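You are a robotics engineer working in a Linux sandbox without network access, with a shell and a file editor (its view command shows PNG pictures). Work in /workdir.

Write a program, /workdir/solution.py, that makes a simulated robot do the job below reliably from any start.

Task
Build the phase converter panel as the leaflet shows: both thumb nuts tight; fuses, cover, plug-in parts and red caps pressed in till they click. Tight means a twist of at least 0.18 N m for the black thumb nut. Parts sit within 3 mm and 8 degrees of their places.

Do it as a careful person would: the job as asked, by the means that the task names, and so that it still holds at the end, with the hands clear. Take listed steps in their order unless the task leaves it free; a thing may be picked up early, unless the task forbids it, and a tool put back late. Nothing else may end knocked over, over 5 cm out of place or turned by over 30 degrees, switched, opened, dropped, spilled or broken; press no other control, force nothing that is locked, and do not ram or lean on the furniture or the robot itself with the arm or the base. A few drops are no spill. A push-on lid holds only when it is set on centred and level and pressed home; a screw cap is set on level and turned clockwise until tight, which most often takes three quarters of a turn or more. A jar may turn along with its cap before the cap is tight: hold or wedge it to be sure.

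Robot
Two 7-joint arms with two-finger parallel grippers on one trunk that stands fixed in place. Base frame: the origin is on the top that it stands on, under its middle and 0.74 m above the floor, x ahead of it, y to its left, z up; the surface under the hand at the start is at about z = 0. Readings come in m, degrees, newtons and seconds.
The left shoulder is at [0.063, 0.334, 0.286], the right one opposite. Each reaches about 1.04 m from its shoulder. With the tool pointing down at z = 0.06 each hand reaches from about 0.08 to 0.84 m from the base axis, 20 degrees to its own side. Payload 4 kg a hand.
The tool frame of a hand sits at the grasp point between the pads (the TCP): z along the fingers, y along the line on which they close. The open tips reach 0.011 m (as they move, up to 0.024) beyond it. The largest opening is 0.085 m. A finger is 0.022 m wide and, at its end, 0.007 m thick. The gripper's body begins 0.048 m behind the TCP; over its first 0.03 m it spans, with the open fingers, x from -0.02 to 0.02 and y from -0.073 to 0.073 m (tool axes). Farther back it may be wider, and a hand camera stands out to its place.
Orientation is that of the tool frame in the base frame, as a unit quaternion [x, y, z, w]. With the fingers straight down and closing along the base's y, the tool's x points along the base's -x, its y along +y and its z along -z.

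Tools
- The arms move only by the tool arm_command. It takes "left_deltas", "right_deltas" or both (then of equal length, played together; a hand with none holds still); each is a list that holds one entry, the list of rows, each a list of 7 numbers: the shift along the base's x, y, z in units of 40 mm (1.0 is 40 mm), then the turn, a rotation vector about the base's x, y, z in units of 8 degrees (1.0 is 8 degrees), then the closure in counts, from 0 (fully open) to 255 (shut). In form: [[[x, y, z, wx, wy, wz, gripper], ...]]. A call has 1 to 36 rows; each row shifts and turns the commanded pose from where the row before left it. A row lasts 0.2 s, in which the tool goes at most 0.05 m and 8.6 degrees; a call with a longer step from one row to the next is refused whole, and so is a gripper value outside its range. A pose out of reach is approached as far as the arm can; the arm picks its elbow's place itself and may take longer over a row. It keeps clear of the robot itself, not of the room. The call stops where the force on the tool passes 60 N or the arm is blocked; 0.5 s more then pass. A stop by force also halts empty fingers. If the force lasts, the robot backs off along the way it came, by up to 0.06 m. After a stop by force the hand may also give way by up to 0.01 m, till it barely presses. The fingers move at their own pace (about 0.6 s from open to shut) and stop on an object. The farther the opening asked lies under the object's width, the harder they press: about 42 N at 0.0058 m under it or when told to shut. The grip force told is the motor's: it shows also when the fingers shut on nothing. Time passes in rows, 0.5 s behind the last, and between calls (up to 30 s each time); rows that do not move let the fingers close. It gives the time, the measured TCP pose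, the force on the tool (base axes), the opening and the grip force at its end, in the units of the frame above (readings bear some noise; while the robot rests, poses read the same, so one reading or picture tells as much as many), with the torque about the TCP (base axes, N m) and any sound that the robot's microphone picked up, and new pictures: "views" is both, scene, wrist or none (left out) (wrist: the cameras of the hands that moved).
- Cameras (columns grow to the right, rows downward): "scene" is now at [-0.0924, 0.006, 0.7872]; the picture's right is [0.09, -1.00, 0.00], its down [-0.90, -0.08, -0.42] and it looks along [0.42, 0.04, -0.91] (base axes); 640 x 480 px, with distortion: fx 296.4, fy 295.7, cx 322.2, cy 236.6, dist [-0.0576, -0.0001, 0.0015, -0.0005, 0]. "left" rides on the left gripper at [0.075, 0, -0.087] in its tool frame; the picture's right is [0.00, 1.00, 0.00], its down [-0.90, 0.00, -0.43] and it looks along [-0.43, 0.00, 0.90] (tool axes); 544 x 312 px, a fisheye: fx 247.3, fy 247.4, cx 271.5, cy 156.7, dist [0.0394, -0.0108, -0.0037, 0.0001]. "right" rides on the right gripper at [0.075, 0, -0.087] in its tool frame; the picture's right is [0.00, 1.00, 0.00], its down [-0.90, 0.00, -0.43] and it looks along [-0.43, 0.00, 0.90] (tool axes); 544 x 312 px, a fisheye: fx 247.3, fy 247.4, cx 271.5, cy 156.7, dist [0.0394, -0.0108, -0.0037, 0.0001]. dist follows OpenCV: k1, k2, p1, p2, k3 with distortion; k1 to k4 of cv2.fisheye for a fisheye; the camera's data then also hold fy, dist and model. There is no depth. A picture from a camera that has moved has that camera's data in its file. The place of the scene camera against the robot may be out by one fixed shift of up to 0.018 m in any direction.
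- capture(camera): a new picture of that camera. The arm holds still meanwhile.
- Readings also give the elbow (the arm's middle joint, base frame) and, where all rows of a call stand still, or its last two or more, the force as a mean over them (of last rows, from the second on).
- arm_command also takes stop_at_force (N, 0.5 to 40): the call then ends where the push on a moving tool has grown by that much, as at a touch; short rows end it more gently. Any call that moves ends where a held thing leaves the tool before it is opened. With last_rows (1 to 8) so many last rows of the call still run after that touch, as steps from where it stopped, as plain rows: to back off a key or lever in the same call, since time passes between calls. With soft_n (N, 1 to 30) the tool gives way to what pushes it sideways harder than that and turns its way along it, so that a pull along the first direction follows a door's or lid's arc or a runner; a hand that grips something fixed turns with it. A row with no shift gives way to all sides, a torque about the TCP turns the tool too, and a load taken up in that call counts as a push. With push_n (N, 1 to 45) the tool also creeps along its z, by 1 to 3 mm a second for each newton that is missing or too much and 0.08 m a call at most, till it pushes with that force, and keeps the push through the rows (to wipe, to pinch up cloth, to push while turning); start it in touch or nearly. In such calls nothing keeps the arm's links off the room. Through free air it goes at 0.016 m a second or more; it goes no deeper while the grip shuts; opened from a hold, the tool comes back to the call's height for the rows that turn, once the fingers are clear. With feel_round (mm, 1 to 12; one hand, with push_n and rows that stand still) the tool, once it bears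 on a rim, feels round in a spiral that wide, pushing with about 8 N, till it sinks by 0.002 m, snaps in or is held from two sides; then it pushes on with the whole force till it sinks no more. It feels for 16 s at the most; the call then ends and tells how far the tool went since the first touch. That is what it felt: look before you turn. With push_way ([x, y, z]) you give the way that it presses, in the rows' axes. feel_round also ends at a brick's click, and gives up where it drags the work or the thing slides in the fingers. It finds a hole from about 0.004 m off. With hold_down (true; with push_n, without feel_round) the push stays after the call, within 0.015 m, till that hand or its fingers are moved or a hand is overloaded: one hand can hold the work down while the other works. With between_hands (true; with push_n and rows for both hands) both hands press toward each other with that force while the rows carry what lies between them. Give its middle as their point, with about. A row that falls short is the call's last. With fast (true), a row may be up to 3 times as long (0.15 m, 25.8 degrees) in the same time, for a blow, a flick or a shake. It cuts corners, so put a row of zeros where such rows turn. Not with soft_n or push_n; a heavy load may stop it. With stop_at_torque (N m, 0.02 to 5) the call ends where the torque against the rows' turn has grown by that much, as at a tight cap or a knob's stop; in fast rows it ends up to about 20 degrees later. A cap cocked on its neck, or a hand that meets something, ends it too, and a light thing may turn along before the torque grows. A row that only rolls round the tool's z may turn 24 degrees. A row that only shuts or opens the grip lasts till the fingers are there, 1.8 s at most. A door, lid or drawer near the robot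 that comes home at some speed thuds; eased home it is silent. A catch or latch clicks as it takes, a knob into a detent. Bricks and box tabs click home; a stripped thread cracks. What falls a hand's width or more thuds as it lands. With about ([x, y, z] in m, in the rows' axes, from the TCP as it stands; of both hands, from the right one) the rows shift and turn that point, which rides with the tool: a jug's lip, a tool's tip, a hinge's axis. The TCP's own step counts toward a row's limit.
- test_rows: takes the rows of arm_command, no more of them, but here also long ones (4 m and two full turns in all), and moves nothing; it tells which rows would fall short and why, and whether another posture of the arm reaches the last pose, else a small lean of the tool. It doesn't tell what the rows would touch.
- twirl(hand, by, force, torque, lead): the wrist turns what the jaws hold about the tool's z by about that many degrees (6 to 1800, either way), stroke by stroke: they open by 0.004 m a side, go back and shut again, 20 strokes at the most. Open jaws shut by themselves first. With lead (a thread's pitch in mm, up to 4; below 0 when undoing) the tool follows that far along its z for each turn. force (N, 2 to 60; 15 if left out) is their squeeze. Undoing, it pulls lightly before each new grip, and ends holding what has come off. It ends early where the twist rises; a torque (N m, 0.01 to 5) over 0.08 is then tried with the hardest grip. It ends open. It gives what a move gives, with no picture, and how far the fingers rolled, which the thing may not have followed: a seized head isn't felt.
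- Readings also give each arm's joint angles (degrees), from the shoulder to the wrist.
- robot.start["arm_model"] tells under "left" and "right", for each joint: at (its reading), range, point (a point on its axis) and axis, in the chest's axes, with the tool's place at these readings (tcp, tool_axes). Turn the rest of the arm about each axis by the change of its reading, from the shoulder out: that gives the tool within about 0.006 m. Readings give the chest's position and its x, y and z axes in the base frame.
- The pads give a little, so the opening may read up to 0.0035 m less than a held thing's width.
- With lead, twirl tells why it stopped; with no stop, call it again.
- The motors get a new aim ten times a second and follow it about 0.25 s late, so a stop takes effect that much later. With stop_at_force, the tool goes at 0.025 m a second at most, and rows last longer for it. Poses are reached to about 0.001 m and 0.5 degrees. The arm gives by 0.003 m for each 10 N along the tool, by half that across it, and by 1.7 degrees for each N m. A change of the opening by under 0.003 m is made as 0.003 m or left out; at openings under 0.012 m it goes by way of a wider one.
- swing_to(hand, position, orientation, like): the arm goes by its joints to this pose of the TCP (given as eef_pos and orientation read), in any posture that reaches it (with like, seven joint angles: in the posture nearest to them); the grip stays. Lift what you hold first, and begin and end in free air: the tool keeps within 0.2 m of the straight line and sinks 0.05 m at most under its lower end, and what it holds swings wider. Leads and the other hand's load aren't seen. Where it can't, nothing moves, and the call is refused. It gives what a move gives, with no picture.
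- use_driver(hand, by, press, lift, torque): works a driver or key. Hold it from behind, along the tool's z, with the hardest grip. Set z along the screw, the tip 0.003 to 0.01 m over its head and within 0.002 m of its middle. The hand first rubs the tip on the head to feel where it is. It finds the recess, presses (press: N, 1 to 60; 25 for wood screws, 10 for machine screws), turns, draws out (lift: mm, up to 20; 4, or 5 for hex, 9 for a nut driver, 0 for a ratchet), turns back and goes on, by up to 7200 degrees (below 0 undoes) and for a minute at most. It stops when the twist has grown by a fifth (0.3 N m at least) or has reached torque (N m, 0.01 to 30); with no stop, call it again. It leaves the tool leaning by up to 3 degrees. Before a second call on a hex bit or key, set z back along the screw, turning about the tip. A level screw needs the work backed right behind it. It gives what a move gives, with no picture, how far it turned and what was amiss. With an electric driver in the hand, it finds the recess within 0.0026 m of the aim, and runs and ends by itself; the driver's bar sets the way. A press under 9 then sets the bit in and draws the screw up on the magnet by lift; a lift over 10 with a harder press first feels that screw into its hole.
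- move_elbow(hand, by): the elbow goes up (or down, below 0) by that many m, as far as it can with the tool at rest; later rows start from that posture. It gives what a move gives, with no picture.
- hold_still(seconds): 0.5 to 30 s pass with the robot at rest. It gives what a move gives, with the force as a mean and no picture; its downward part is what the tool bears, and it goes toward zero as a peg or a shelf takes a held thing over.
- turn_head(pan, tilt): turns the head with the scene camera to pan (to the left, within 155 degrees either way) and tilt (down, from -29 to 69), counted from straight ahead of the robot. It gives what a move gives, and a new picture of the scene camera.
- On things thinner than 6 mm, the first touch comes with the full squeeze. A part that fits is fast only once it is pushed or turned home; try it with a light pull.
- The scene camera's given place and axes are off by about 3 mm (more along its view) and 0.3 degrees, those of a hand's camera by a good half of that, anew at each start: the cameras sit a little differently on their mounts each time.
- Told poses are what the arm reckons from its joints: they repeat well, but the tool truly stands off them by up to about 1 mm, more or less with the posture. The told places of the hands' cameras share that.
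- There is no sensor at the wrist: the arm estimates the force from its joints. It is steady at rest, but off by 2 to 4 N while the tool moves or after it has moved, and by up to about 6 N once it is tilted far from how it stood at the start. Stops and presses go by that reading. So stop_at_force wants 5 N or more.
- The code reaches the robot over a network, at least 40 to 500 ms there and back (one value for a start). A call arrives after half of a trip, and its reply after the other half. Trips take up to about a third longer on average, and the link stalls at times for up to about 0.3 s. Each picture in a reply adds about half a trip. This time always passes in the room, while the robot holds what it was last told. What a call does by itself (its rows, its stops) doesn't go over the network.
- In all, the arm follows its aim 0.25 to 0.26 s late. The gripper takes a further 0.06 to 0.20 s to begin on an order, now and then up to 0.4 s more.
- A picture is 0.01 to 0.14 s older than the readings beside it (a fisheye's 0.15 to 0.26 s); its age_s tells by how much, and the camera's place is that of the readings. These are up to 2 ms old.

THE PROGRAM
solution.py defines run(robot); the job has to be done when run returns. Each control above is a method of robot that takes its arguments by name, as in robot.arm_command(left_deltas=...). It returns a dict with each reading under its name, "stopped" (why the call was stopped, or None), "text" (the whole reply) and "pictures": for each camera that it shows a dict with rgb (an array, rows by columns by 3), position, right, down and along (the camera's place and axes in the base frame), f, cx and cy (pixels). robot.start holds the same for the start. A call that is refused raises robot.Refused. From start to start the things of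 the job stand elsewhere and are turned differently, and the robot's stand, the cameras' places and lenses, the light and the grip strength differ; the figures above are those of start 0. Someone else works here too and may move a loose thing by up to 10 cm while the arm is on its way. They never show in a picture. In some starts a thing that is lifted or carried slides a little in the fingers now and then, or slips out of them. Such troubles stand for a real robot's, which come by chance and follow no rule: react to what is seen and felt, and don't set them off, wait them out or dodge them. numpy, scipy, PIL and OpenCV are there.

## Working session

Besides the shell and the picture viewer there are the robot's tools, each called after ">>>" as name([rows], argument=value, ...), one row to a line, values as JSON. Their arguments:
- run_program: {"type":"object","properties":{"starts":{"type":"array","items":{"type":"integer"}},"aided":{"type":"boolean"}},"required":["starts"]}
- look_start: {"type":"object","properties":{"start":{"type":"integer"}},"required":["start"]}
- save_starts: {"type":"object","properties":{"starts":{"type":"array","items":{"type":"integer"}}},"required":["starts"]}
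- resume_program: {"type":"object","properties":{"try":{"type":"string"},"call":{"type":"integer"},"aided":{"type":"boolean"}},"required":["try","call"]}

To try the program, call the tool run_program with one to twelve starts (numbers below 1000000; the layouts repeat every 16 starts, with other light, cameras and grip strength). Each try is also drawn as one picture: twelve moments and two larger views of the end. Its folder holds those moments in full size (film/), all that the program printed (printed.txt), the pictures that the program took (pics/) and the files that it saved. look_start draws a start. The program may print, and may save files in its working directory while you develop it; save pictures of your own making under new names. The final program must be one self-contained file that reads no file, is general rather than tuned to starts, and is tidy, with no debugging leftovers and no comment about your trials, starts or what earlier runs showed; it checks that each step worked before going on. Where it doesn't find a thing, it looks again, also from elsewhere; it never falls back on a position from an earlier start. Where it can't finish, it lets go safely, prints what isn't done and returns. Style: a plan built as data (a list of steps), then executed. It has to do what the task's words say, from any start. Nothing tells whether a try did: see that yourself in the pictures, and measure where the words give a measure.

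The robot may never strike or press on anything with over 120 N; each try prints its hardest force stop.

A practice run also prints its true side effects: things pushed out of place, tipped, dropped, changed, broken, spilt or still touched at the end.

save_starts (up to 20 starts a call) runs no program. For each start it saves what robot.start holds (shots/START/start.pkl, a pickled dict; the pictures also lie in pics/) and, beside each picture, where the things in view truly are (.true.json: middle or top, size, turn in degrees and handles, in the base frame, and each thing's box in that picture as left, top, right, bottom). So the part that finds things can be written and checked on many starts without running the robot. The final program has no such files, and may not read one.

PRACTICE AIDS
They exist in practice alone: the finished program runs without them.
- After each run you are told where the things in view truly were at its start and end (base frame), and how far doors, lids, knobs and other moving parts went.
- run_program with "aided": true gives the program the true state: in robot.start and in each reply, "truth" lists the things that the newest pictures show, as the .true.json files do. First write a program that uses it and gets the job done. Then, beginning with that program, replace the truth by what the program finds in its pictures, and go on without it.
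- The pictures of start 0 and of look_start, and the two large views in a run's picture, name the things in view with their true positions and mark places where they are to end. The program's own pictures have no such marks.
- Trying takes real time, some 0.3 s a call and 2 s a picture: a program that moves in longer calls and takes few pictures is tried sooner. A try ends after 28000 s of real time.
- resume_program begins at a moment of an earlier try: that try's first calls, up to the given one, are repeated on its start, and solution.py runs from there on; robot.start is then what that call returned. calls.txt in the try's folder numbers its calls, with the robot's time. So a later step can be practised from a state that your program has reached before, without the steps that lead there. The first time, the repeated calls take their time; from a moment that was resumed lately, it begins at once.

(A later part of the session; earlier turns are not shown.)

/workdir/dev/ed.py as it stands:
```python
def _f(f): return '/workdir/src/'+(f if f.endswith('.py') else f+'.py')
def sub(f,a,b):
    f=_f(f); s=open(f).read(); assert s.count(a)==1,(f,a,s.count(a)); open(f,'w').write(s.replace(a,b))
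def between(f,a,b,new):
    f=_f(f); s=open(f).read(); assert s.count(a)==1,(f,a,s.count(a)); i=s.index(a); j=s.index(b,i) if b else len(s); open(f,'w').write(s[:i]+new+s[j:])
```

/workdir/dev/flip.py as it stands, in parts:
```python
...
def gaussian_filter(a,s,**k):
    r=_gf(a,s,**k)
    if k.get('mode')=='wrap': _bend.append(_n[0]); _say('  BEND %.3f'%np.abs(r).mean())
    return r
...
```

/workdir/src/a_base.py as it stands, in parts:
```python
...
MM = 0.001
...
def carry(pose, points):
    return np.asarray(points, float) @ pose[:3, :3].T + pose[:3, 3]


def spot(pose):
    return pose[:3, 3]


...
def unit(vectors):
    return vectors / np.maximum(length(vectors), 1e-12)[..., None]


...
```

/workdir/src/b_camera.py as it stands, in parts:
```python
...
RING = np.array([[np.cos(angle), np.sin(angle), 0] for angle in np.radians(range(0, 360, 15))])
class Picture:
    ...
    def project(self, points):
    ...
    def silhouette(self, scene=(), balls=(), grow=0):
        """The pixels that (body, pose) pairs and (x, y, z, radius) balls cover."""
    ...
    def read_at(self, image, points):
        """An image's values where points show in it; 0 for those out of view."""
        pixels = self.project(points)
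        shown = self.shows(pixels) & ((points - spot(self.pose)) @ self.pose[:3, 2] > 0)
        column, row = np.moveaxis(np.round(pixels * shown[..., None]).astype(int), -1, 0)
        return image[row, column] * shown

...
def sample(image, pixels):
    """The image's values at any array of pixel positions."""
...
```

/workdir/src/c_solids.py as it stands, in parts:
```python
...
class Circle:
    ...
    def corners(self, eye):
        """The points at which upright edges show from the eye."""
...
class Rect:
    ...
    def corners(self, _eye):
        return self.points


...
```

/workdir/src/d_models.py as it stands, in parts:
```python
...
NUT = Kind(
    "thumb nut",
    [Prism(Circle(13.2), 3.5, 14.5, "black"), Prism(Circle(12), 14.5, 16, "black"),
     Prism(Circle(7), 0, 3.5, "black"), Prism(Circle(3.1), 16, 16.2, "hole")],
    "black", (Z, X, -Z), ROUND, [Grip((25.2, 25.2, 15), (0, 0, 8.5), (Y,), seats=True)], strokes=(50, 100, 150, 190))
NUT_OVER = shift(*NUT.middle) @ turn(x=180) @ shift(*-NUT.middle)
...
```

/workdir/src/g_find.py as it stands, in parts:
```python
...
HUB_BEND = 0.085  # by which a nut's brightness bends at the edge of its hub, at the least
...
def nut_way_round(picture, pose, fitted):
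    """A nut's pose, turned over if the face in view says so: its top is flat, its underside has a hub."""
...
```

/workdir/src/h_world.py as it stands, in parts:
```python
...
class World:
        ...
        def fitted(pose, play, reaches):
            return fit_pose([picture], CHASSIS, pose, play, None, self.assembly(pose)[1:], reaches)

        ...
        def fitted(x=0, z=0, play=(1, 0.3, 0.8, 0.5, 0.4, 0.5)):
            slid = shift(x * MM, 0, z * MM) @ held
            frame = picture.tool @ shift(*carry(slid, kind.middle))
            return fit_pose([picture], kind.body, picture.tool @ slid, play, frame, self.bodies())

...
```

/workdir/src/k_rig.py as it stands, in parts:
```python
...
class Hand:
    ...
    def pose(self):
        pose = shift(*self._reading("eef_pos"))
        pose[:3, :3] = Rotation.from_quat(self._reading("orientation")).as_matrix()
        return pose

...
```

```bash
cd /workdir; grep -v "path\|NUTFACE\| took" runs/034_start233/log.txt | awk -F'[[|]' '$2>=275' | cut -c1-180
```

```text
[276|741]   in hand thumb nut 0.71 best 0.74/60 d[-0.7,0.2,1.2] r[0,0.1,-0]
[276|741]   chassis 0.69/904 d[-0.8,-0.5,0] r[-0,0,-0]
[279|744]   down False d[-0.2,-0.2,0.2] r[0.1,-0.1,-0.1] F 1.0
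[280|746]   touch False d[0.2,0.3,0.4] r[0.1,-0.2,-0.1] [52,17,3,126,-2,37,-41]
[280|746]   entered True d[0.2,0.3,-3.6] r[0.1,-0.2,-0.1] [52,17,3,126,-2,37,-41]
[280|746] ## Trying again: the thumb nut slides down its stud, so it is upside down.
[281|747]  travel right [500,-404,128] lean 0 q [-9,31,0,102,-0,48,-69] cost 0.0
[283|752]   in hand thumb nut 0.82 best 0.82/49 d[-1,0.1,-0.4] r[0,0,-0]
[286|758]    ! arm_command stopped in row 4 (right hand): TOUCH None 
[286|758]   down True d[0.2,-0.3,3.3] r[0.1,0,0.1] F 1.3
[289|761]  plan thumb nut ('right', 48, '0.0', 'thumb nut [360,-140,13] up[1, 0, 0] z-90') 2.1s
[289|761]  travel right [475,-311,126] lean 48 q [34,40,0,110,-52,63,-32] cost 0.0
[294|771]   measure True thumb nut [500,-403,8] up[0, 0, -1] z-87 moved [-0.3,1.9,0.1] best 0.85/60 of 3 doubts 0 []
[294|771]  plan thumb nut ('right', 48, '0.0', 'thumb nut [360,-140,13] up[1, 0, 0] z-90') 1.6s
[298|781]   down False d[0.3,0,0.2] r[-0.1,-0.1,0] F 1.5
[300|784]  travel right [360,-54,128] lean 42 q [58,50,0,79,-21,89,156] cost 0.6
[304|797]   in hand thumb nut 0.75 best 0.75/48 d[-1,0.2,-0.2] r[-0,-0.1,-0]
[307|804]    ! arm_command stopped in row 6 (right hand): TOUCH None 
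[307|804]   down True d[-0.3,-0.2,4.1] r[-0.1,-0.1,0] F 0.8
[310|808]  plan thumb nut ('right', 42, '1.6', 'thumb nut [500,-405,8] up[0, 0, 1] z129') 0.3s
[310|808]  travel right [360,-226,127] lean 42 q [-19,30,0,130,54,52,25] cost 1.6
[316|820]   BEND 0.099
[316|820]   measure True thumb nut [364,-145,13] up[1, 0, 0] z88 moved [0,-1.7,-0.1] best 0.82/57 of 11 doubts 0 []
[316|820]  plan thumb nut ('right', 42, '0.5', 'thumb nut [500,-405,8] up[0, 0, 1] z-140') 0.3s
[316|820]  travel right [366,-59,128] lean 42 q [57,51,0,78,-20,89,156] cost 0.5
[320|830]   measure True thumb nut [362,-143,13] up[1, 0, 0] z87 moved [-1.9,2.2,-0] best 0.76/53 of 3 doubts 0 []
[320|830]  plan thumb nut ('right', 42, '0.6', 'thumb nut [500,-405,8] up[0, 0, 1] z-15') 0.3s
[324|839]   down False d[-0.6,-0.5,0.1] r[-0.2,-0,0.1] F 1.0
[326|842]  travel right [475,-311,127] lean 48 q [34,40,0,110,-52,63,-32] cost 0.0
[330|854]   in hand thumb nut 0.40 best 0.49/50 d[0,0,0] r[0,0,0]
[333|863]    ! arm_command stopped in row 6 (right hand): TOUCH None 
[333|863]   down True d[0.2,0,3.3] r[0.2,0.1,-0.1] F 1.6
[336|866]  plan thumb nut ('right', 0, '0.0', 'seat') 0.2s
[336|866]  travel right [500,-405,127] lean 0 q [-10,31,0,102,0,48,-115] cost 0.0
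[341|875]   BEND 0.146
[341|875]   measure True thumb nut [501,-407,8] up[0, 0, -1] z115 moved [0.1,-0.5,-0] best 0.82/66 of 11 doubts 0 []
[341|875]  plan thumb nut ('right', 48, '0.0', 'thumb nut [360,-140,13] up[0, 0, 1] z-90') 4.1s
[341|875]  travel right [472,-313,126] lean 48 q [34,40,0,112,-54,61,-31] cost 0.0
[344|886]   measure True thumb nut [500,-405,8] up[0, 0, -1] z156 moved [-1.3,1.2,0] best 0.84/57 of 3 doubts 0 []
[344|886]  plan thumb nut ('right', 48, '0.0', 'thumb nut [360,-140,13] up[0, 0, 1] z-90') 1.7s
[348|897]   down False d[0.2,-0,0.3] r[-0,-0.1,0.2] F 2.2
[350|900]  travel right [360,-54,128] lean 42 q [58,50,0,79,-21,89,156] cost 0.6
[354|913]   in hand thumb nut 0.77 best 0.77/50 d[-0.8,0.2,-0.2] r[0.1,-0,-0.2]
[357|920]    ! arm_command stopped in row 6 (right hand): TOUCH None 
[357|920]   down True d[-0.6,0.2,4.5] r[0,0.2,-0] F 2.6
[360|924]  plan thumb nut ('right', 42, '1.6', 'thumb nut [500,-405,8] up[0, 0, 1] z-83') 0.3s
[360|924]  travel right [360,-226,128] lean 42 q [-19,29,0,130,54,52,25] cost 1.6
[366|936]   BEND 0.063
[366|936]   measure True thumb nut [362,-144,13] up[1, 0, 0] z-90 moved [0,0,-0] best 0.80/59 of 10 doubts 0 []
[366|936]  plan thumb nut ('right', 42, '4.7', 'thumb nut [500,-405,8] up[0, 0, 1] z-96') 0.4s
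[366|936]  travel right [363,-230,128] lean 42 q [-55,40,50,129,22,34,-120] cost 4.7
[370|947]   see -white con [345,47,28] up[0, 0, -1] z45
[370|947]   measure True thumb nut [362,-142,13] up[1, 0, 0] z-89 moved [-0.7,1.5,-0] best 0.74/53 of 3 doubts 0 []
[370|947]  plan thumb nut ('right', 42, '4.6', 'thumb nut [500,-405,8] up[0, 0, 1] z-88') 0.3s
[374|956]   down False d[-0.4,0.2,0.1] r[-0.2,0.1,-0] F 2.7
[376|959]  travel right [475,-311,127] lean 48 q [34,40,0,110,-52,63,-32] cost 0.0
[381|969]   in hand thumb nut 0.61 best 0.71/51 d[-1.2,-0,-0.9] r[0.1,0.2,-0.1]
[384|977]    ! arm_command stopped in row 6 (right hand): TOUCH None 
[384|977]   down True d[0.2,-0.3,4.5] r[0.1,-0,0] F 0.6
[387|981]  plan thumb nut ('right', 0, '0.0', 'seat') 0.2s
[387|981]  travel right [500,-405,127] lean 0 q [-10,31,0,102,0,48,-115] cost 0.0
[392|990]   BEND 0.017
[392|990]   measure True thumb nut [501,-407,8] up[0, 0, 1] z159 moved [0,-0,0] best 0.73/67 of 9 doubts 0 []
[392|990]  plan thumb nut ('right', 0, '0.0', 'seat') 0.2s
[396|998]   down False d[-0.2,-0.3,-0.5] r[0,0,-0.1] F -0.6
[398|1000]  travel right [240,-80,176] lean 0 q [54,11,0,122,-0,47,-43] cost 0.0
[400|1006]   in hand thumb nut 0.77 best 0.77/60 d[-0.8,0.2,-0.4] r[-0,0,-0]
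[400|1006]   chassis 0.68/903 d[-0,0.3,0] r[0,0,0]
[400|1006]   see +white con [352,48,22] up[-1, 0, 0] z42
[403|1009]   down False d[-0.5,-0.6,0.2] r[0.1,-0.1,0.1] F -0.7
[404|1010]    ! arm_command stopped in row 1 (right hand): TOUCH None 
[404|1010]   touch True d[1,-1,10.6] r[-0,-0.3,0.1] [52,16,2,126,-1,39,-42]
[404|1010]   entered True d[1,-1,6.6] r[-0,-0.3,0.1] [52,16,2,126,-1,39,-42]
[404|1010] ## ON STUD at 6.6
[405|1035]    ! twirl the grip shut on nothing None 
[405|1035]   twirl False d[2.2,4.8,-0.8] r[-0,0.2,-80.4] 260.0 [68,16,-17,125,8,40,28] z 135.8 w 0.0
[407|1037]   seated False 0.04/49 d[0,0.6,-0.1] r[-0.2,0.1,-0] chassis 0.79/957 d[-0.1,0.8,0] r[0,0,-0]
[407|1037]  travel right [221,-90,242] lean 22 q [72,-10,0,133,-22,42,56] cost 6.1
[410|1042]   seated False 0.14/59 d[0.6,-0.2,-0] r[0.1,0.2,-0] chassis 0.75/897 d[-0.1,-0.3,-0] r[0,0,-0]
[410|1042] ## Trying again: the thumb nut is not fast in its place.
[410|1042]  plan thumb nut ('right', 0, '0.4', 'seat') 0.3s
[410|1042]  travel right [240,-79,176] lean 0 q [54,11,0,122,-0,47,32] cost 0.4
[412|1045]   measure False thumb nut [240,-79,112] up[0, 0, 1] z135 moved [0,0,0] best 0.00/0 of 19 doubts 0 []
[412|1045]  travel right [226,-55,241] lean 0 q [59,6,0,113,0,61,-61] cost 5.9
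[414|1051]   measure False thumb nut [240,-79,112] up[0, 0, 1] z135 moved [0,0,0] best 0.00/0 of 19 doubts 0 []
[414|1051]  travel right [240,-108,241] lean 0 q [51,2,0,118,0,60,141] cost 6.6
[417|1064]   measure False thumb nut [240,-79,112] up[0, 0, 1] z135 moved [0,0,0] best 0.00/0 of 19 doubts 0 []
[417|1064]  search [240,-80,0]
[417|1064]  travel right [240,-134,183] lean 0 q [47,5,0,128,0,48,137] cost 8.2
[419|1066]  search [185,10,0]
[419|1066]  travel right [176,26,190] lean 22 q [83,29,0,96,-14,74,149] cost 7.4
[421|1070]  search [150,-80,0]
[421|1070]  travel right [141,-64,190] lean 22 q [86,18,0,113,-13,68,153] cost 7.4
[423|1072]   see +thumb nut [291,14,8] up[0, 0, 1] z107
[423|1072]  plan thumb nut ('right', 0, '2.7', 'seat') 2.0s
[423|1072]  travel right [291,14,127] lean 0 q [56,27,0,108,-0,45,41] cost 2.7
[425|1082]   BEND 0.009
[425|1082]   measure True thumb nut [291,13,8] up[0, 0, 1] z44 moved [-0.2,-1,0] best 0.50/65 of 28 doubts 0 []
[425|1082]  plan thumb nut ('right', 0, '3.3', 'seat') 0.3s
[429|1090]   down False d[-0.2,0.1,0.3] r[-0.2,-0,-0.2] F -0.1
[431|1092]  travel right [240,-79,176] lean 0 q [54,11,0,122,-0,47,-73] cost 0.0
[433|1099]   in hand thumb nut 0.72 best 0.73/57 d[-0.8,0.2,-0.7] r[-0,0,-0]
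[433|1099]   chassis 0.74/837 d[0.5,-0.2,0] r[-0,0,0]
[436|1103]   down False d[-0.2,0.1,0.1] r[0.1,0.1,-0.2] F 0.7
[437|1104]    ! arm_command stopped in row 1 (right hand): TOUCH None 
[437|1104]   touch True d[0.1,0.4,11.5] r[0.1,0.1,-0.3] [54,15,-0,126,0,39,-74]
[437|1104]   entered True d[0.1,0.4,7.5] r[0.1,0.1,-0.3] [54,15,-0,126,0,39,-74]
[437|1104] ## ON STUD at 7.5
[438|1156]   twirl False d[0.9,-0.8,-0.5] r[-1,0.5,-179.9] 720.0 [76,16,-27,126,12,40,92] z 137.4 w 37.6
[440|1158]   seated True 0.67/73 d[-1.1,1.1,3.1] r[-0.1,-0,0] chassis 0.71/535 d[-0.2,0.5,-0] r[0,-0,-0]
[440|1158] ## Done: screw the second thumb nut tight.
[440|1158]  travel right [116,-645,380] lean 0 q [-80,1,0,92,0,87,90] cost 0.0
```

```bash
cd /workdir/dev; python - <<'E'
from ed import *
between('g_find.py','def nut_way_round','class Blob','''def nut_way_round(picture, pose, fitted):
    """A nut's pose, turned over if it lies flat and its face says so: its top is plain, its underside has a hub."""
    as_it_was = fitted(pose)
    upright = as_it_was if pose[2, 2] > 0 else fitted(pose @ NUT_OVER)
    radii = MM * np.array([[5.5, 6], [7, 7.5], [9, 9.5]])
    rings = carry(upright, radii[..., None, None] * RING + NUT.corners[1, 2] * Z)
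    facing = min(upright[2, 2], unit(spot(picture.pose) - spot(pose)) @ upright[:3, 2])
    if facing < 0.5 or not picture.read_at(~picture.silhouette(picture.hands), rings).all():
        return as_it_was
    shade = cv2.GaussianBlur(np.log(picture.rgb.mean(axis=2) + 8), (0, 0), 0.5)
    inner, middle, outer = sample(shade, picture.project(rings)).mean(axis=1)
    bend = np.abs(gaussian_filter(inner - 2 * middle + outer, 1.5, mode="wrap")).mean()
    return fitted(upright @ NUT_OVER) if bend > HUB_BEND * (1 if upright is as_it_was else 0.7) else upright


''')
E
cd ..; cat src/a_base.py src/b_camera.py src/c_solids.py
```

```text
"""Builds the phase converter panel as its leaflet shows.

The parts are found by their colours and measured by fitting solid models to the edges in the
hand cameras' pictures.  The job is the list PLAN at the end of this file: each step takes one
part, sets it in its place on the chassis, makes it fast and checks the result.

Lengths are in metres and angles in degrees.  A pose is a 4 x 4 matrix in the base frame.
"""

from contextlib import suppress
from copy import copy
from dataclasses import dataclass, replace
from functools import cached_property
from itertools import product

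import cv2
import numpy as np
from scipy.ndimage import gaussian_filter
from scipy.optimize import least_squares
from scipy.spatial import cKDTree
from scipy.spatial.transform import Rotation

MM = 0.001
UP = np.array([0.0, 0.0, 1.0])


class Setback(Exception):
    """A step did not go as meant; it may be tried again after a new look."""


class Unfinished(Exception):
    """The job cannot be taken any further."""


# ---------------------------------------------------------------------------------------------
# Poses
# ---------------------------------------------------------------------------------------------

def shift(x=0.0, y=0.0, z=0.0):
    pose = np.eye(4)
    pose[:3, 3] = x, y, z
    return pose


def turn(x=0.0, y=0.0, z=0.0):
    """The turn by a rotation vector."""
    pose = np.eye(4)
    pose[:3, :3] = Rotation.from_rotvec([x, y, z], degrees=True).as_matrix()
    return pose


def inverse(pose):
    back = np.eye(4)
    back[:3, :3] = pose[:3, :3].T
    back[:3, 3] = -pose[:3, :3].T @ pose[:3, 3]
    return back


def carry(pose, points):
    return np.asarray(points, float) @ pose[:3, :3].T + pose[:3, 3]


def spot(pose):
    return pose[:3, 3]


def turn_between(first, second):
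    """The rotation vector, in base axes, that takes the first pose's axes to the second's."""
    return Rotation.from_matrix(second[:3, :3] @ first[:3, :3].T).as_rotvec(degrees=True)


def length(vectors):
    return np.linalg.norm(vectors, axis=-1)


def unit(vectors):
    return vectors / np.maximum(length(vectors), 1e-12)[..., None]


def angle_between(first, second):
    return np.degrees(np.arccos(np.clip(unit(first) @ unit(second), -1, 1)))


def bearing(vector):
    return np.degrees(np.arctan2(vector[1], vector[0]))


def wrapped(angle):
    return (angle + 180) % 360 - 180


def levelled(pose):
    """The pose of a thing that stands on the bench, without the errors in its height and tilt."""
    return shift(*spot(pose)[:2]) @ turn(z=bearing(pose[:3, 0]))


def hand_down(heading, lean=0.0):
    """A tool that points down and whose camera looks toward the heading; a lean tips it ahead."""
    return turn(z=heading) @ turn(y=180 - lean)


def twisted(pose, twist, frame):
    """The pose moved by a small shift (m) and turn (radians), given in the axes of a frame."""
    step = shift(*twist[:3]) @ turn(*np.degrees(twist[3:]))
    return frame @ step @ inverse(frame) @ pose


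# ---------------------------------------------------------------------------------------------
# Cameras
# ---------------------------------------------------------------------------------------------

GAMMA = 2.2
RING = np.array([[np.cos(angle), np.sin(angle), 0] for angle in np.radians(range(0, 360, 15))])


class Picture:
    """A picture with its camera.  `hands` and `balls` hold what of the robot may hide some of it."""

    def __init__(self, data, hands=(), balls=()):
        self.rgb = np.asarray(data["rgb"])[..., :3].astype(np.float32)
        self.size = np.array(self.rgb.shape[1::-1])
        self.focal = np.array([data["f"], data.get("fy", data["f"])])
        self.centre = np.array([data["cx"], data["cy"]])
        self.dist = np.asarray(data.get("dist", np.zeros(5)), float)
        self.fisheye = data.get("model") == "fisheye"
        self.hands, self.balls = list(hands), balls
        self.told = shift(*data["position"])
        axes = np.array([data["right"], data["down"], data["along"]], float).T
        self.told[:3, :3] = Rotation.from_matrix(axes).as_matrix()
        self.pose = self.told
        self.brightness = float(np.percentile(self.rgb[::4, ::4].mean(axis=2), 70))
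        self.light = cv2.GaussianBlur((self.rgb / self.brightness) ** GAMMA, (0, 0), 0.6)

    def from_place(self, pose):
        """The same picture, with its camera's place put right."""
        picture = copy(self)
        picture.pose = pose
        vars(picture).pop("ground", None)
        return picture

    def _stretch(self, angle):
        return 1 + np.polyval([*self.dist[3::-1], 0], angle ** 2)

    def _warp(self, flat):
        k1, k2, p1, p2, k3 = self.dist
        a, b = flat[..., 0], flat[..., 1]
        r2 = np.minimum(a * a + b * b, 3.0)
        skew = np.stack([2 * p1 * a * b + p2 * (r2 + 2 * a * a),
                         2 * p2 * a * b + p1 * (r2 + 2 * b * b)], axis=-1)
        return flat * (1 + r2 * (k1 + r2 * (k2 + r2 * k3)))[..., None] + skew

    def project(self, points):
        seen = carry(inverse(self.pose), points)
        if self.fisheye:
            angle = np.minimum(np.arctan2(length(seen[..., :2]), seen[..., 2]), 1.6)
            flat = unit(seen[..., :2]) * (angle * self._stretch(angle))[..., None]
        else:
            flat = self._warp(seen[..., :2] / np.maximum(seen[..., 2:], 1e-3))
        return flat * self.focal + self.centre

    def rays(self, pixels):
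        warped = (np.asarray(pixels, float) - self.centre) / self.focal
        if self.fisheye:
            angle = radius = length(warped)
            for _ in range(5):
                angle = radius / self._stretch(angle)
            sideways, ahead = unit(warped) * np.sin(angle)[..., None], np.cos(angle)
        else:
            sideways, ahead = warped, np.ones(warped.shape[:-1])
            for _ in range(12):
                sideways = sideways + warped - self._warp(sideways)
        return unit(np.concatenate([sideways, ahead[..., None]], axis=-1)) @ self.pose[:3, :3].T

    def on_level(self, pixels, height):
        """Where the pixels' rays meet a level plane."""
        rays = self.rays(pixels)
        reach = (height - self.pose[2, 3]) / np.minimum(rays[..., 2], -1e-3)
        return spot(self.pose) + rays * reach[..., None]

    def shows(self, pixels, margin=2):
        inside = np.all((pixels >= margin) & (pixels <= self.size - 1 - margin), axis=-1)
        if self.fisheye:
            inside &= length(pixels - self.centre) < self.size[0] / 2 - 4 - margin
        return inside

    def silhouette(self, scene=(), balls=(), grow=0):
        """The pixels that (body, pose) pairs and (x, y, z, radius) balls cover."""
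        eye = spot(self.pose)
        shapes = [carry(pose, prism.hull) for body, pose in scene for prism in body]
        shapes += [ball[:3] + ball[3] * unit(np.cross(ball[:3] - eye, RING @ self.pose[:3, :3].T))
                   for ball in balls if length(ball[:3] - eye) > 3 * ball[3]]
        mask = np.zeros(self.rgb.shape[:2], np.uint8)
        for points in shapes:
            points = points[unit(points - eye) @ self.pose[:3, 2] > 0.1]
            if len(points) > 2:
                corners = np.round(self.project(points) * 8).astype(np.int32)
                cv2.fillConvexPoly(mask, cv2.convexHull(corners), 1, shift=3)
        return grown(mask, grow)

    def read_at(self, image, points):
        """An image's values where points show in it; 0 for those out of view."""
        pixels = self.project(points)
        shown = self.shows(pixels) & ((points - spot(self.pose)) @ self.pose[:3, 2] > 0)
        column, row = np.moveaxis(np.round(pixels * shown[..., None]).astype(int), -1, 0)
        return image[row, column] * shown

    @cached_property
    def pixels(self):
        return np.dstack(np.meshgrid(*map(np.arange, self.size))).astype(float)

    @cached_property
    def ground(self):
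        """For each pixel the point of the bench's plane that it shows."""
        few = cv2.resize(self.pixels, None, fx=0.25, fy=0.25, interpolation=cv2.INTER_AREA)
        return cv2.resize(np.clip(self.on_level(few, 0.0), -5, 5), tuple(self.size))

    def scale_at(self, point):
        """Metres to a pixel."""
        return length(point - spot(self.pose)) / self.focal[0]


def sample(image, pixels):
    """The image's values at any array of pixel positions."""
    flat = np.asarray(pixels, np.float32).reshape(-1, 2)
    padded = np.concatenate([flat, np.zeros((256 - len(flat) % 256, 2), np.float32)])
    values = cv2.remap(image, padded.reshape(-1, 256, 2), None, cv2.INTER_LINEAR)
    values = values.reshape(len(padded), *image.shape[2:])[:len(flat)]
    return values.reshape(*np.shape(pixels)[:-1], *image.shape[2:])


def grown(mask, pixels):
    disc = cv2.getStructuringElement(cv2.MORPH_ELLIPSE, (2 * pixels + 1,) * 2)
    return cv2.dilate(mask.astype(np.uint8), disc) > 0


class Colours:
    """A picture's colours, taken against those of the bare bench around them."""

    def __init__(self, picture, on_bench):
        logs = np.log(np.maximum(cv2.GaussianBlur(picture.rgb, (0, 0), 0.6), 4))
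        red, green, blue = cv2.split(logs)
        values = cv2.merge([red - green, blue - green, np.log(np.exp(logs).mean(axis=2))])
        few = values[::4, ::4][on_bench[::4, ::4]] if on_bench.sum() > 500 else values[::4, ::4].reshape(-1, 3)
        counts, reds, blues = np.histogram2d(few[:, 0], few[:, 1], 30, [(-0.3, 0.3)] * 2)
        row, column = np.unravel_index(cv2.GaussianBlur(counts, (3, 3), 0).argmax(), counts.shape)
        usual = length(few[:, :2] - [reds[row] + 0.01, blues[column] + 0.01])
        values -= np.median(few[usual <= max(0.04, usual.min())], axis=0)
        plain = on_bench & (length(values[..., :2]) < 0.06) & (np.abs(values[..., 2] + 0.1) < 0.35)
        sums = cv2.resize(np.dstack([values * plain[..., None], plain.astype(np.float32)]), None,
                          fx=0.125, fy=0.125, interpolation=cv2.INTER_AREA)
        sums = cv2.resize(cv2.GaussianBlur(sums, (0, 0), 3), plain.shape[::-1])
        red, blue, self.level = cv2.split(values - sums[..., :3] / (sums[..., 3:] + 0.03))
        self.red, self.blue, self.warmth = red, blue, red - blue
        self.hue, self.chroma = np.degrees(np.arctan2(blue, red)), np.hypot(red, blue)

    def _near(self, hue, spread, chroma, level):
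        return (np.abs(self.hue - hue) < spread) & (self.chroma > chroma) & (self.level > level)

    def tint(self, name):
        """The pixels of one of the colours that things are known by."""
        pale = self.chroma < 0.3
        return {
            "red": lambda: self._near(0, 15, 0.45, -1.4),
            "brown": lambda: self._near(-28, 13, 0.24, -1.2),
            "amber": lambda: self._near(-52, 16, 0.5, -1.4) & (self.red > 0.42),
            "wood": lambda: self._near(-60, 10, 0.3, -2.0),
            "yellow": lambda: self._near(-80, 10, 0.45, -0.5),
            "green": lambda: self._near(-144, 20, 0.45, -1.3),
            "blue": lambda: self._near(130, 25, 0.33, -1.4),
            "cream": lambda: pale & (self.warmth > 0.03) & (self.level + 1.5 * np.minimum(self.warmth, 0.12) > 0.27),
            "black": lambda: pale & (self.level < -0.7),
            "bench": lambda: (self.chroma < 0.11) & (np.abs(self.level + 0.15) < 0.45),
        }[name]()


# ---------------------------------------------------------------------------------------------
# Solids.  A body is a list of prisms along its z axis; their measures are written in mm.
# ---------------------------------------------------------------------------------------------

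COLOURS = {
    "bench": (128, 130, 126), "plate": (140, 144, 156), "black": (48, 48, 50),
    "gold": (200, 150, 55), "red": (195, 50, 45), "green": (55, 150, 65), "blue": (40, 85, 165),
    "cream": (215, 202, 180), "yellow": (200, 155, 30), "brown": (160, 95, 75),
    "amber": (125, 62, 18), "orange": (225, 115, 45), "steel": (150, 150, 152),
    "grey": (148, 146, 150), "white": (215, 215, 215), "hole": (15, 15, 15),
    "unknown": (np.nan, np.nan, np.nan),
}


class Circle:
    def __init__(self, radius, x=0.0, y=0.0):
        self.radius, self.centre = radius * MM, np.array([x, y]) * MM
        self.points = self.centre + self.radius * RING[:, :2]

    def span(self, origin, rays):
        """Where flat rays enter and leave the outline, and its outward normals there."""
        start = origin - self.centre
        square = np.maximum(np.sum(rays * rays, axis=1), 1e-12)
        middle = -(rays @ start) / square
        half2 = middle ** 2 - (start @ start - self.radius ** 2) / square
        half = np.where(half2 > 0, np.sqrt(np.abs(half2)), -1e3)
        enter, leave = middle - half, middle + half
        return enter, leave, unit(start + rays * enter[:, None]), unit(start + rays * leave[:, None])

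    def rim(self, step):
        """Points along the outline and its direction there."""
        angles = np.linspace(0, 2 * np.pi, max(12, int(2 * np.pi * self.radius / step)), False)
        out = np.column_stack([np.cos(angles), np.sin(angles)])
        return self.centre + self.radius * out, out[:, ::-1] * [-1, 1]

    def corners(self, eye):
        """The points at which upright edges show from the eye."""
        toward = eye - self.centre
        if length(toward) <= self.radius:
            return np.zeros((0, 2))
        angles = np.arctan2(*toward[::-1]) + np.arccos(self.radius / length(toward)) * np.array([1, -1])
        return self.centre + self.radius * np.column_stack([np.cos(angles), np.sin(angles)])


class Rect:
    """A rectangle; `cut` takes off its corner toward -x and -y."""

    def __init__(self, width, depth, x=0.0, y=0.0, cut=0.0):
        a, b = width / 2, depth / 2
        first = [(-a, cut - b), (cut - a, -b)] if cut else [(-a, -b)]
        self.centre = np.array([x, y]) * MM
        self.points = np.array(first + [(a, -b), (a, b), (-a, b)]) * MM + self.centre
        self.sides = np.roll(self.points, -1, axis=0) - self.points
        self.normals = unit(self.sides[:, ::-1] * [1, -1])

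    def span(self, origin, rays):
        rate = rays @ self.normals.T
        rate[np.abs(rate) < 1e-12] = 1e-12
        reach = np.sum((self.points - origin) * self.normals, axis=1) / rate
        enters, leaves = np.where(rate < 0, reach, -1e3), np.where(rate > 0, reach, 1e3)
        return (enters.max(axis=1), leaves.min(axis=1),
                self.normals[enters.argmax(axis=1)], self.normals[leaves.argmin(axis=1)])

    def rim(self, step):
        counts = np.maximum(1, np.round(length(self.sides) / step)).astype(int)
        side = np.repeat(np.arange(len(counts)), counts)
        share = np.concatenate([(np.arange(n) + 0.5) / n for n in counts])
        return self.points[side] + self.sides[side] * share[:, None], unit(self.sides)[side]

    def corners(self, _eye):
        return self.points


class Prism:
    def __init__(self, outline, low, high, colour, holes=()):
        self.outline, self.holes, self.colour = outline, holes, colour
        self.low, self.high = low * MM, high * MM
        self.middle = np.append(outline.centre, (self.low + self.high) / 2)
        rim = [*outline.points, *outline.rim(0.03)[0]] if np.ptp(outline.points) > 0.2 else outline.points
        self.hull = np.array([[*point, z] for point in rim for z in (self.low, self.high)])
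        self.reach = length(self.hull - self.middle).max()

    def hit(self, origin, rays):
        """How far each ray goes to meet the prism (inf if it misses), and the normal there."""
        climb = np.where(np.abs(rays[:, 2]) < 1e-9, 1e-9, rays[:, 2])
        ends = (np.array([[self.low], [self.high]]) - origin[2]) / climb
        enter, leave, side, _ = self.outline.span(origin[:2], rays[:, :2])
        on_end = ends.min(axis=0) > enter
        enter, leave = np.maximum(enter, ends.min(axis=0)), np.minimum(leave, ends.max(axis=0))
        for hole in self.holes:
            first, last, _, wall = hole.span(origin[:2], rays[:, :2])
            through = (first <= enter) & (enter < last)
            enter, on_end = np.where(through, last, enter), on_end & ~through
            side = np.where(through[:, None], -wall, side)
        normals = np.column_stack([side * ~on_end[:, None], -np.sign(climb) * on_end])
        return np.where((enter < leave) & (enter > 0), enter, np.inf), normals

    def edges(self, eye, step):
        """Points on the prism's edges as the eye sees them, and the edges' directions."""
        points, ways = [], []
        count = max(1, round((self.high - self.low) / step))
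        heights = self.low + (np.arange(count) + 0.5) / count * (self.high - self.low)
        for outline in (self.outline, *self.holes):
            rim, along = outline.rim(step)
            for height in (self.low, self.high) if self.high - self.low > MM / 2 else (self.high,):
                points.append(np.column_stack([rim, np.full(len(rim), height)]))
                ways.append(np.column_stack([along, np.zeros(len(rim))]))
            for corner in outline.corners(eye[:2]) if count > 1 else ():
                points.append(np.column_stack([np.tile(corner, (count, 1)), heights]))
                ways.append(np.tile(UP, (count, 1)))
        return np.concatenate(points), np.concatenate(ways)

    def surface(self, step):
        """Points all over the prism's outside."""
        rim = self.outline.rim(step)[0]
        if isinstance(self.outline, Rect):
            rim = np.concatenate([rim, self.outline.points])
        heights = np.linspace(self.low, self.high, 2 + int((self.high - self.low) / step))
        points = [np.column_stack([rim, np.full(len(rim), height)]) for height in heights]
        lines = [np.arange(low + step, high - step / 2, step) for low, high in zip(rim.min(axis=0), rim.max(axis=0))]
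        inside = np.dstack(np.meshgrid(*lines)).reshape(-1, 2)
        if isinstance(self.outline, Circle):
            inside = inside[length(inside - self.outline.centre) < self.outline.radius]
        points += [np.column_stack([inside, np.full(len(inside), z)]) for z in (self.low, self.high)]
        return np.concatenate(points)


def skin(body, step):
    return np.concatenate([prism.surface(step) for prism in body])


def cast(scene, origin, rays):
    """What rays meet in a scene of (body, pose) pairs.

    Gives each ray's depth, the colour to expect there and the number of the body (-1: none).
    """
    depth = np.full(len(rays), np.inf)
    colour = np.tile(np.array(COLOURS["bench"], float), (len(rays), 1))
    owner = np.full(len(rays), -1)
    for number, (body, pose) in enumerate(scene):
        eye, ways = carry(inverse(pose), origin), rays @ pose[:3, :3]
        for prism in body:
            toward = prism.middle - eye
            near = np.flatnonzero(toward @ toward - (ways @ toward) ** 2 < prism.reach ** 2)
            if not len(near):
                continue
            reach, normals = prism.hit(eye, ways[near])
            closer = reach < depth[near]
            near = near[closer]
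            shade = 0.6 + 0.4 * np.clip(normals[closer] @ pose[2, :3], 0, 1)
            depth[near], owner[near] = reach[closer], number
            colour[near] = shade[:, None] * COLOURS[prism.colour]
            if prism.colour == "amber":  # it mirrors the bench where it is seen at a slant
                gloss = (1 + np.sum(normals[closer] * ways[near], axis=1, keepdims=True)) ** 3
                colour[near] += gloss * (COLOURS["bench"] - colour[near])
    return depth, colour, owner
```

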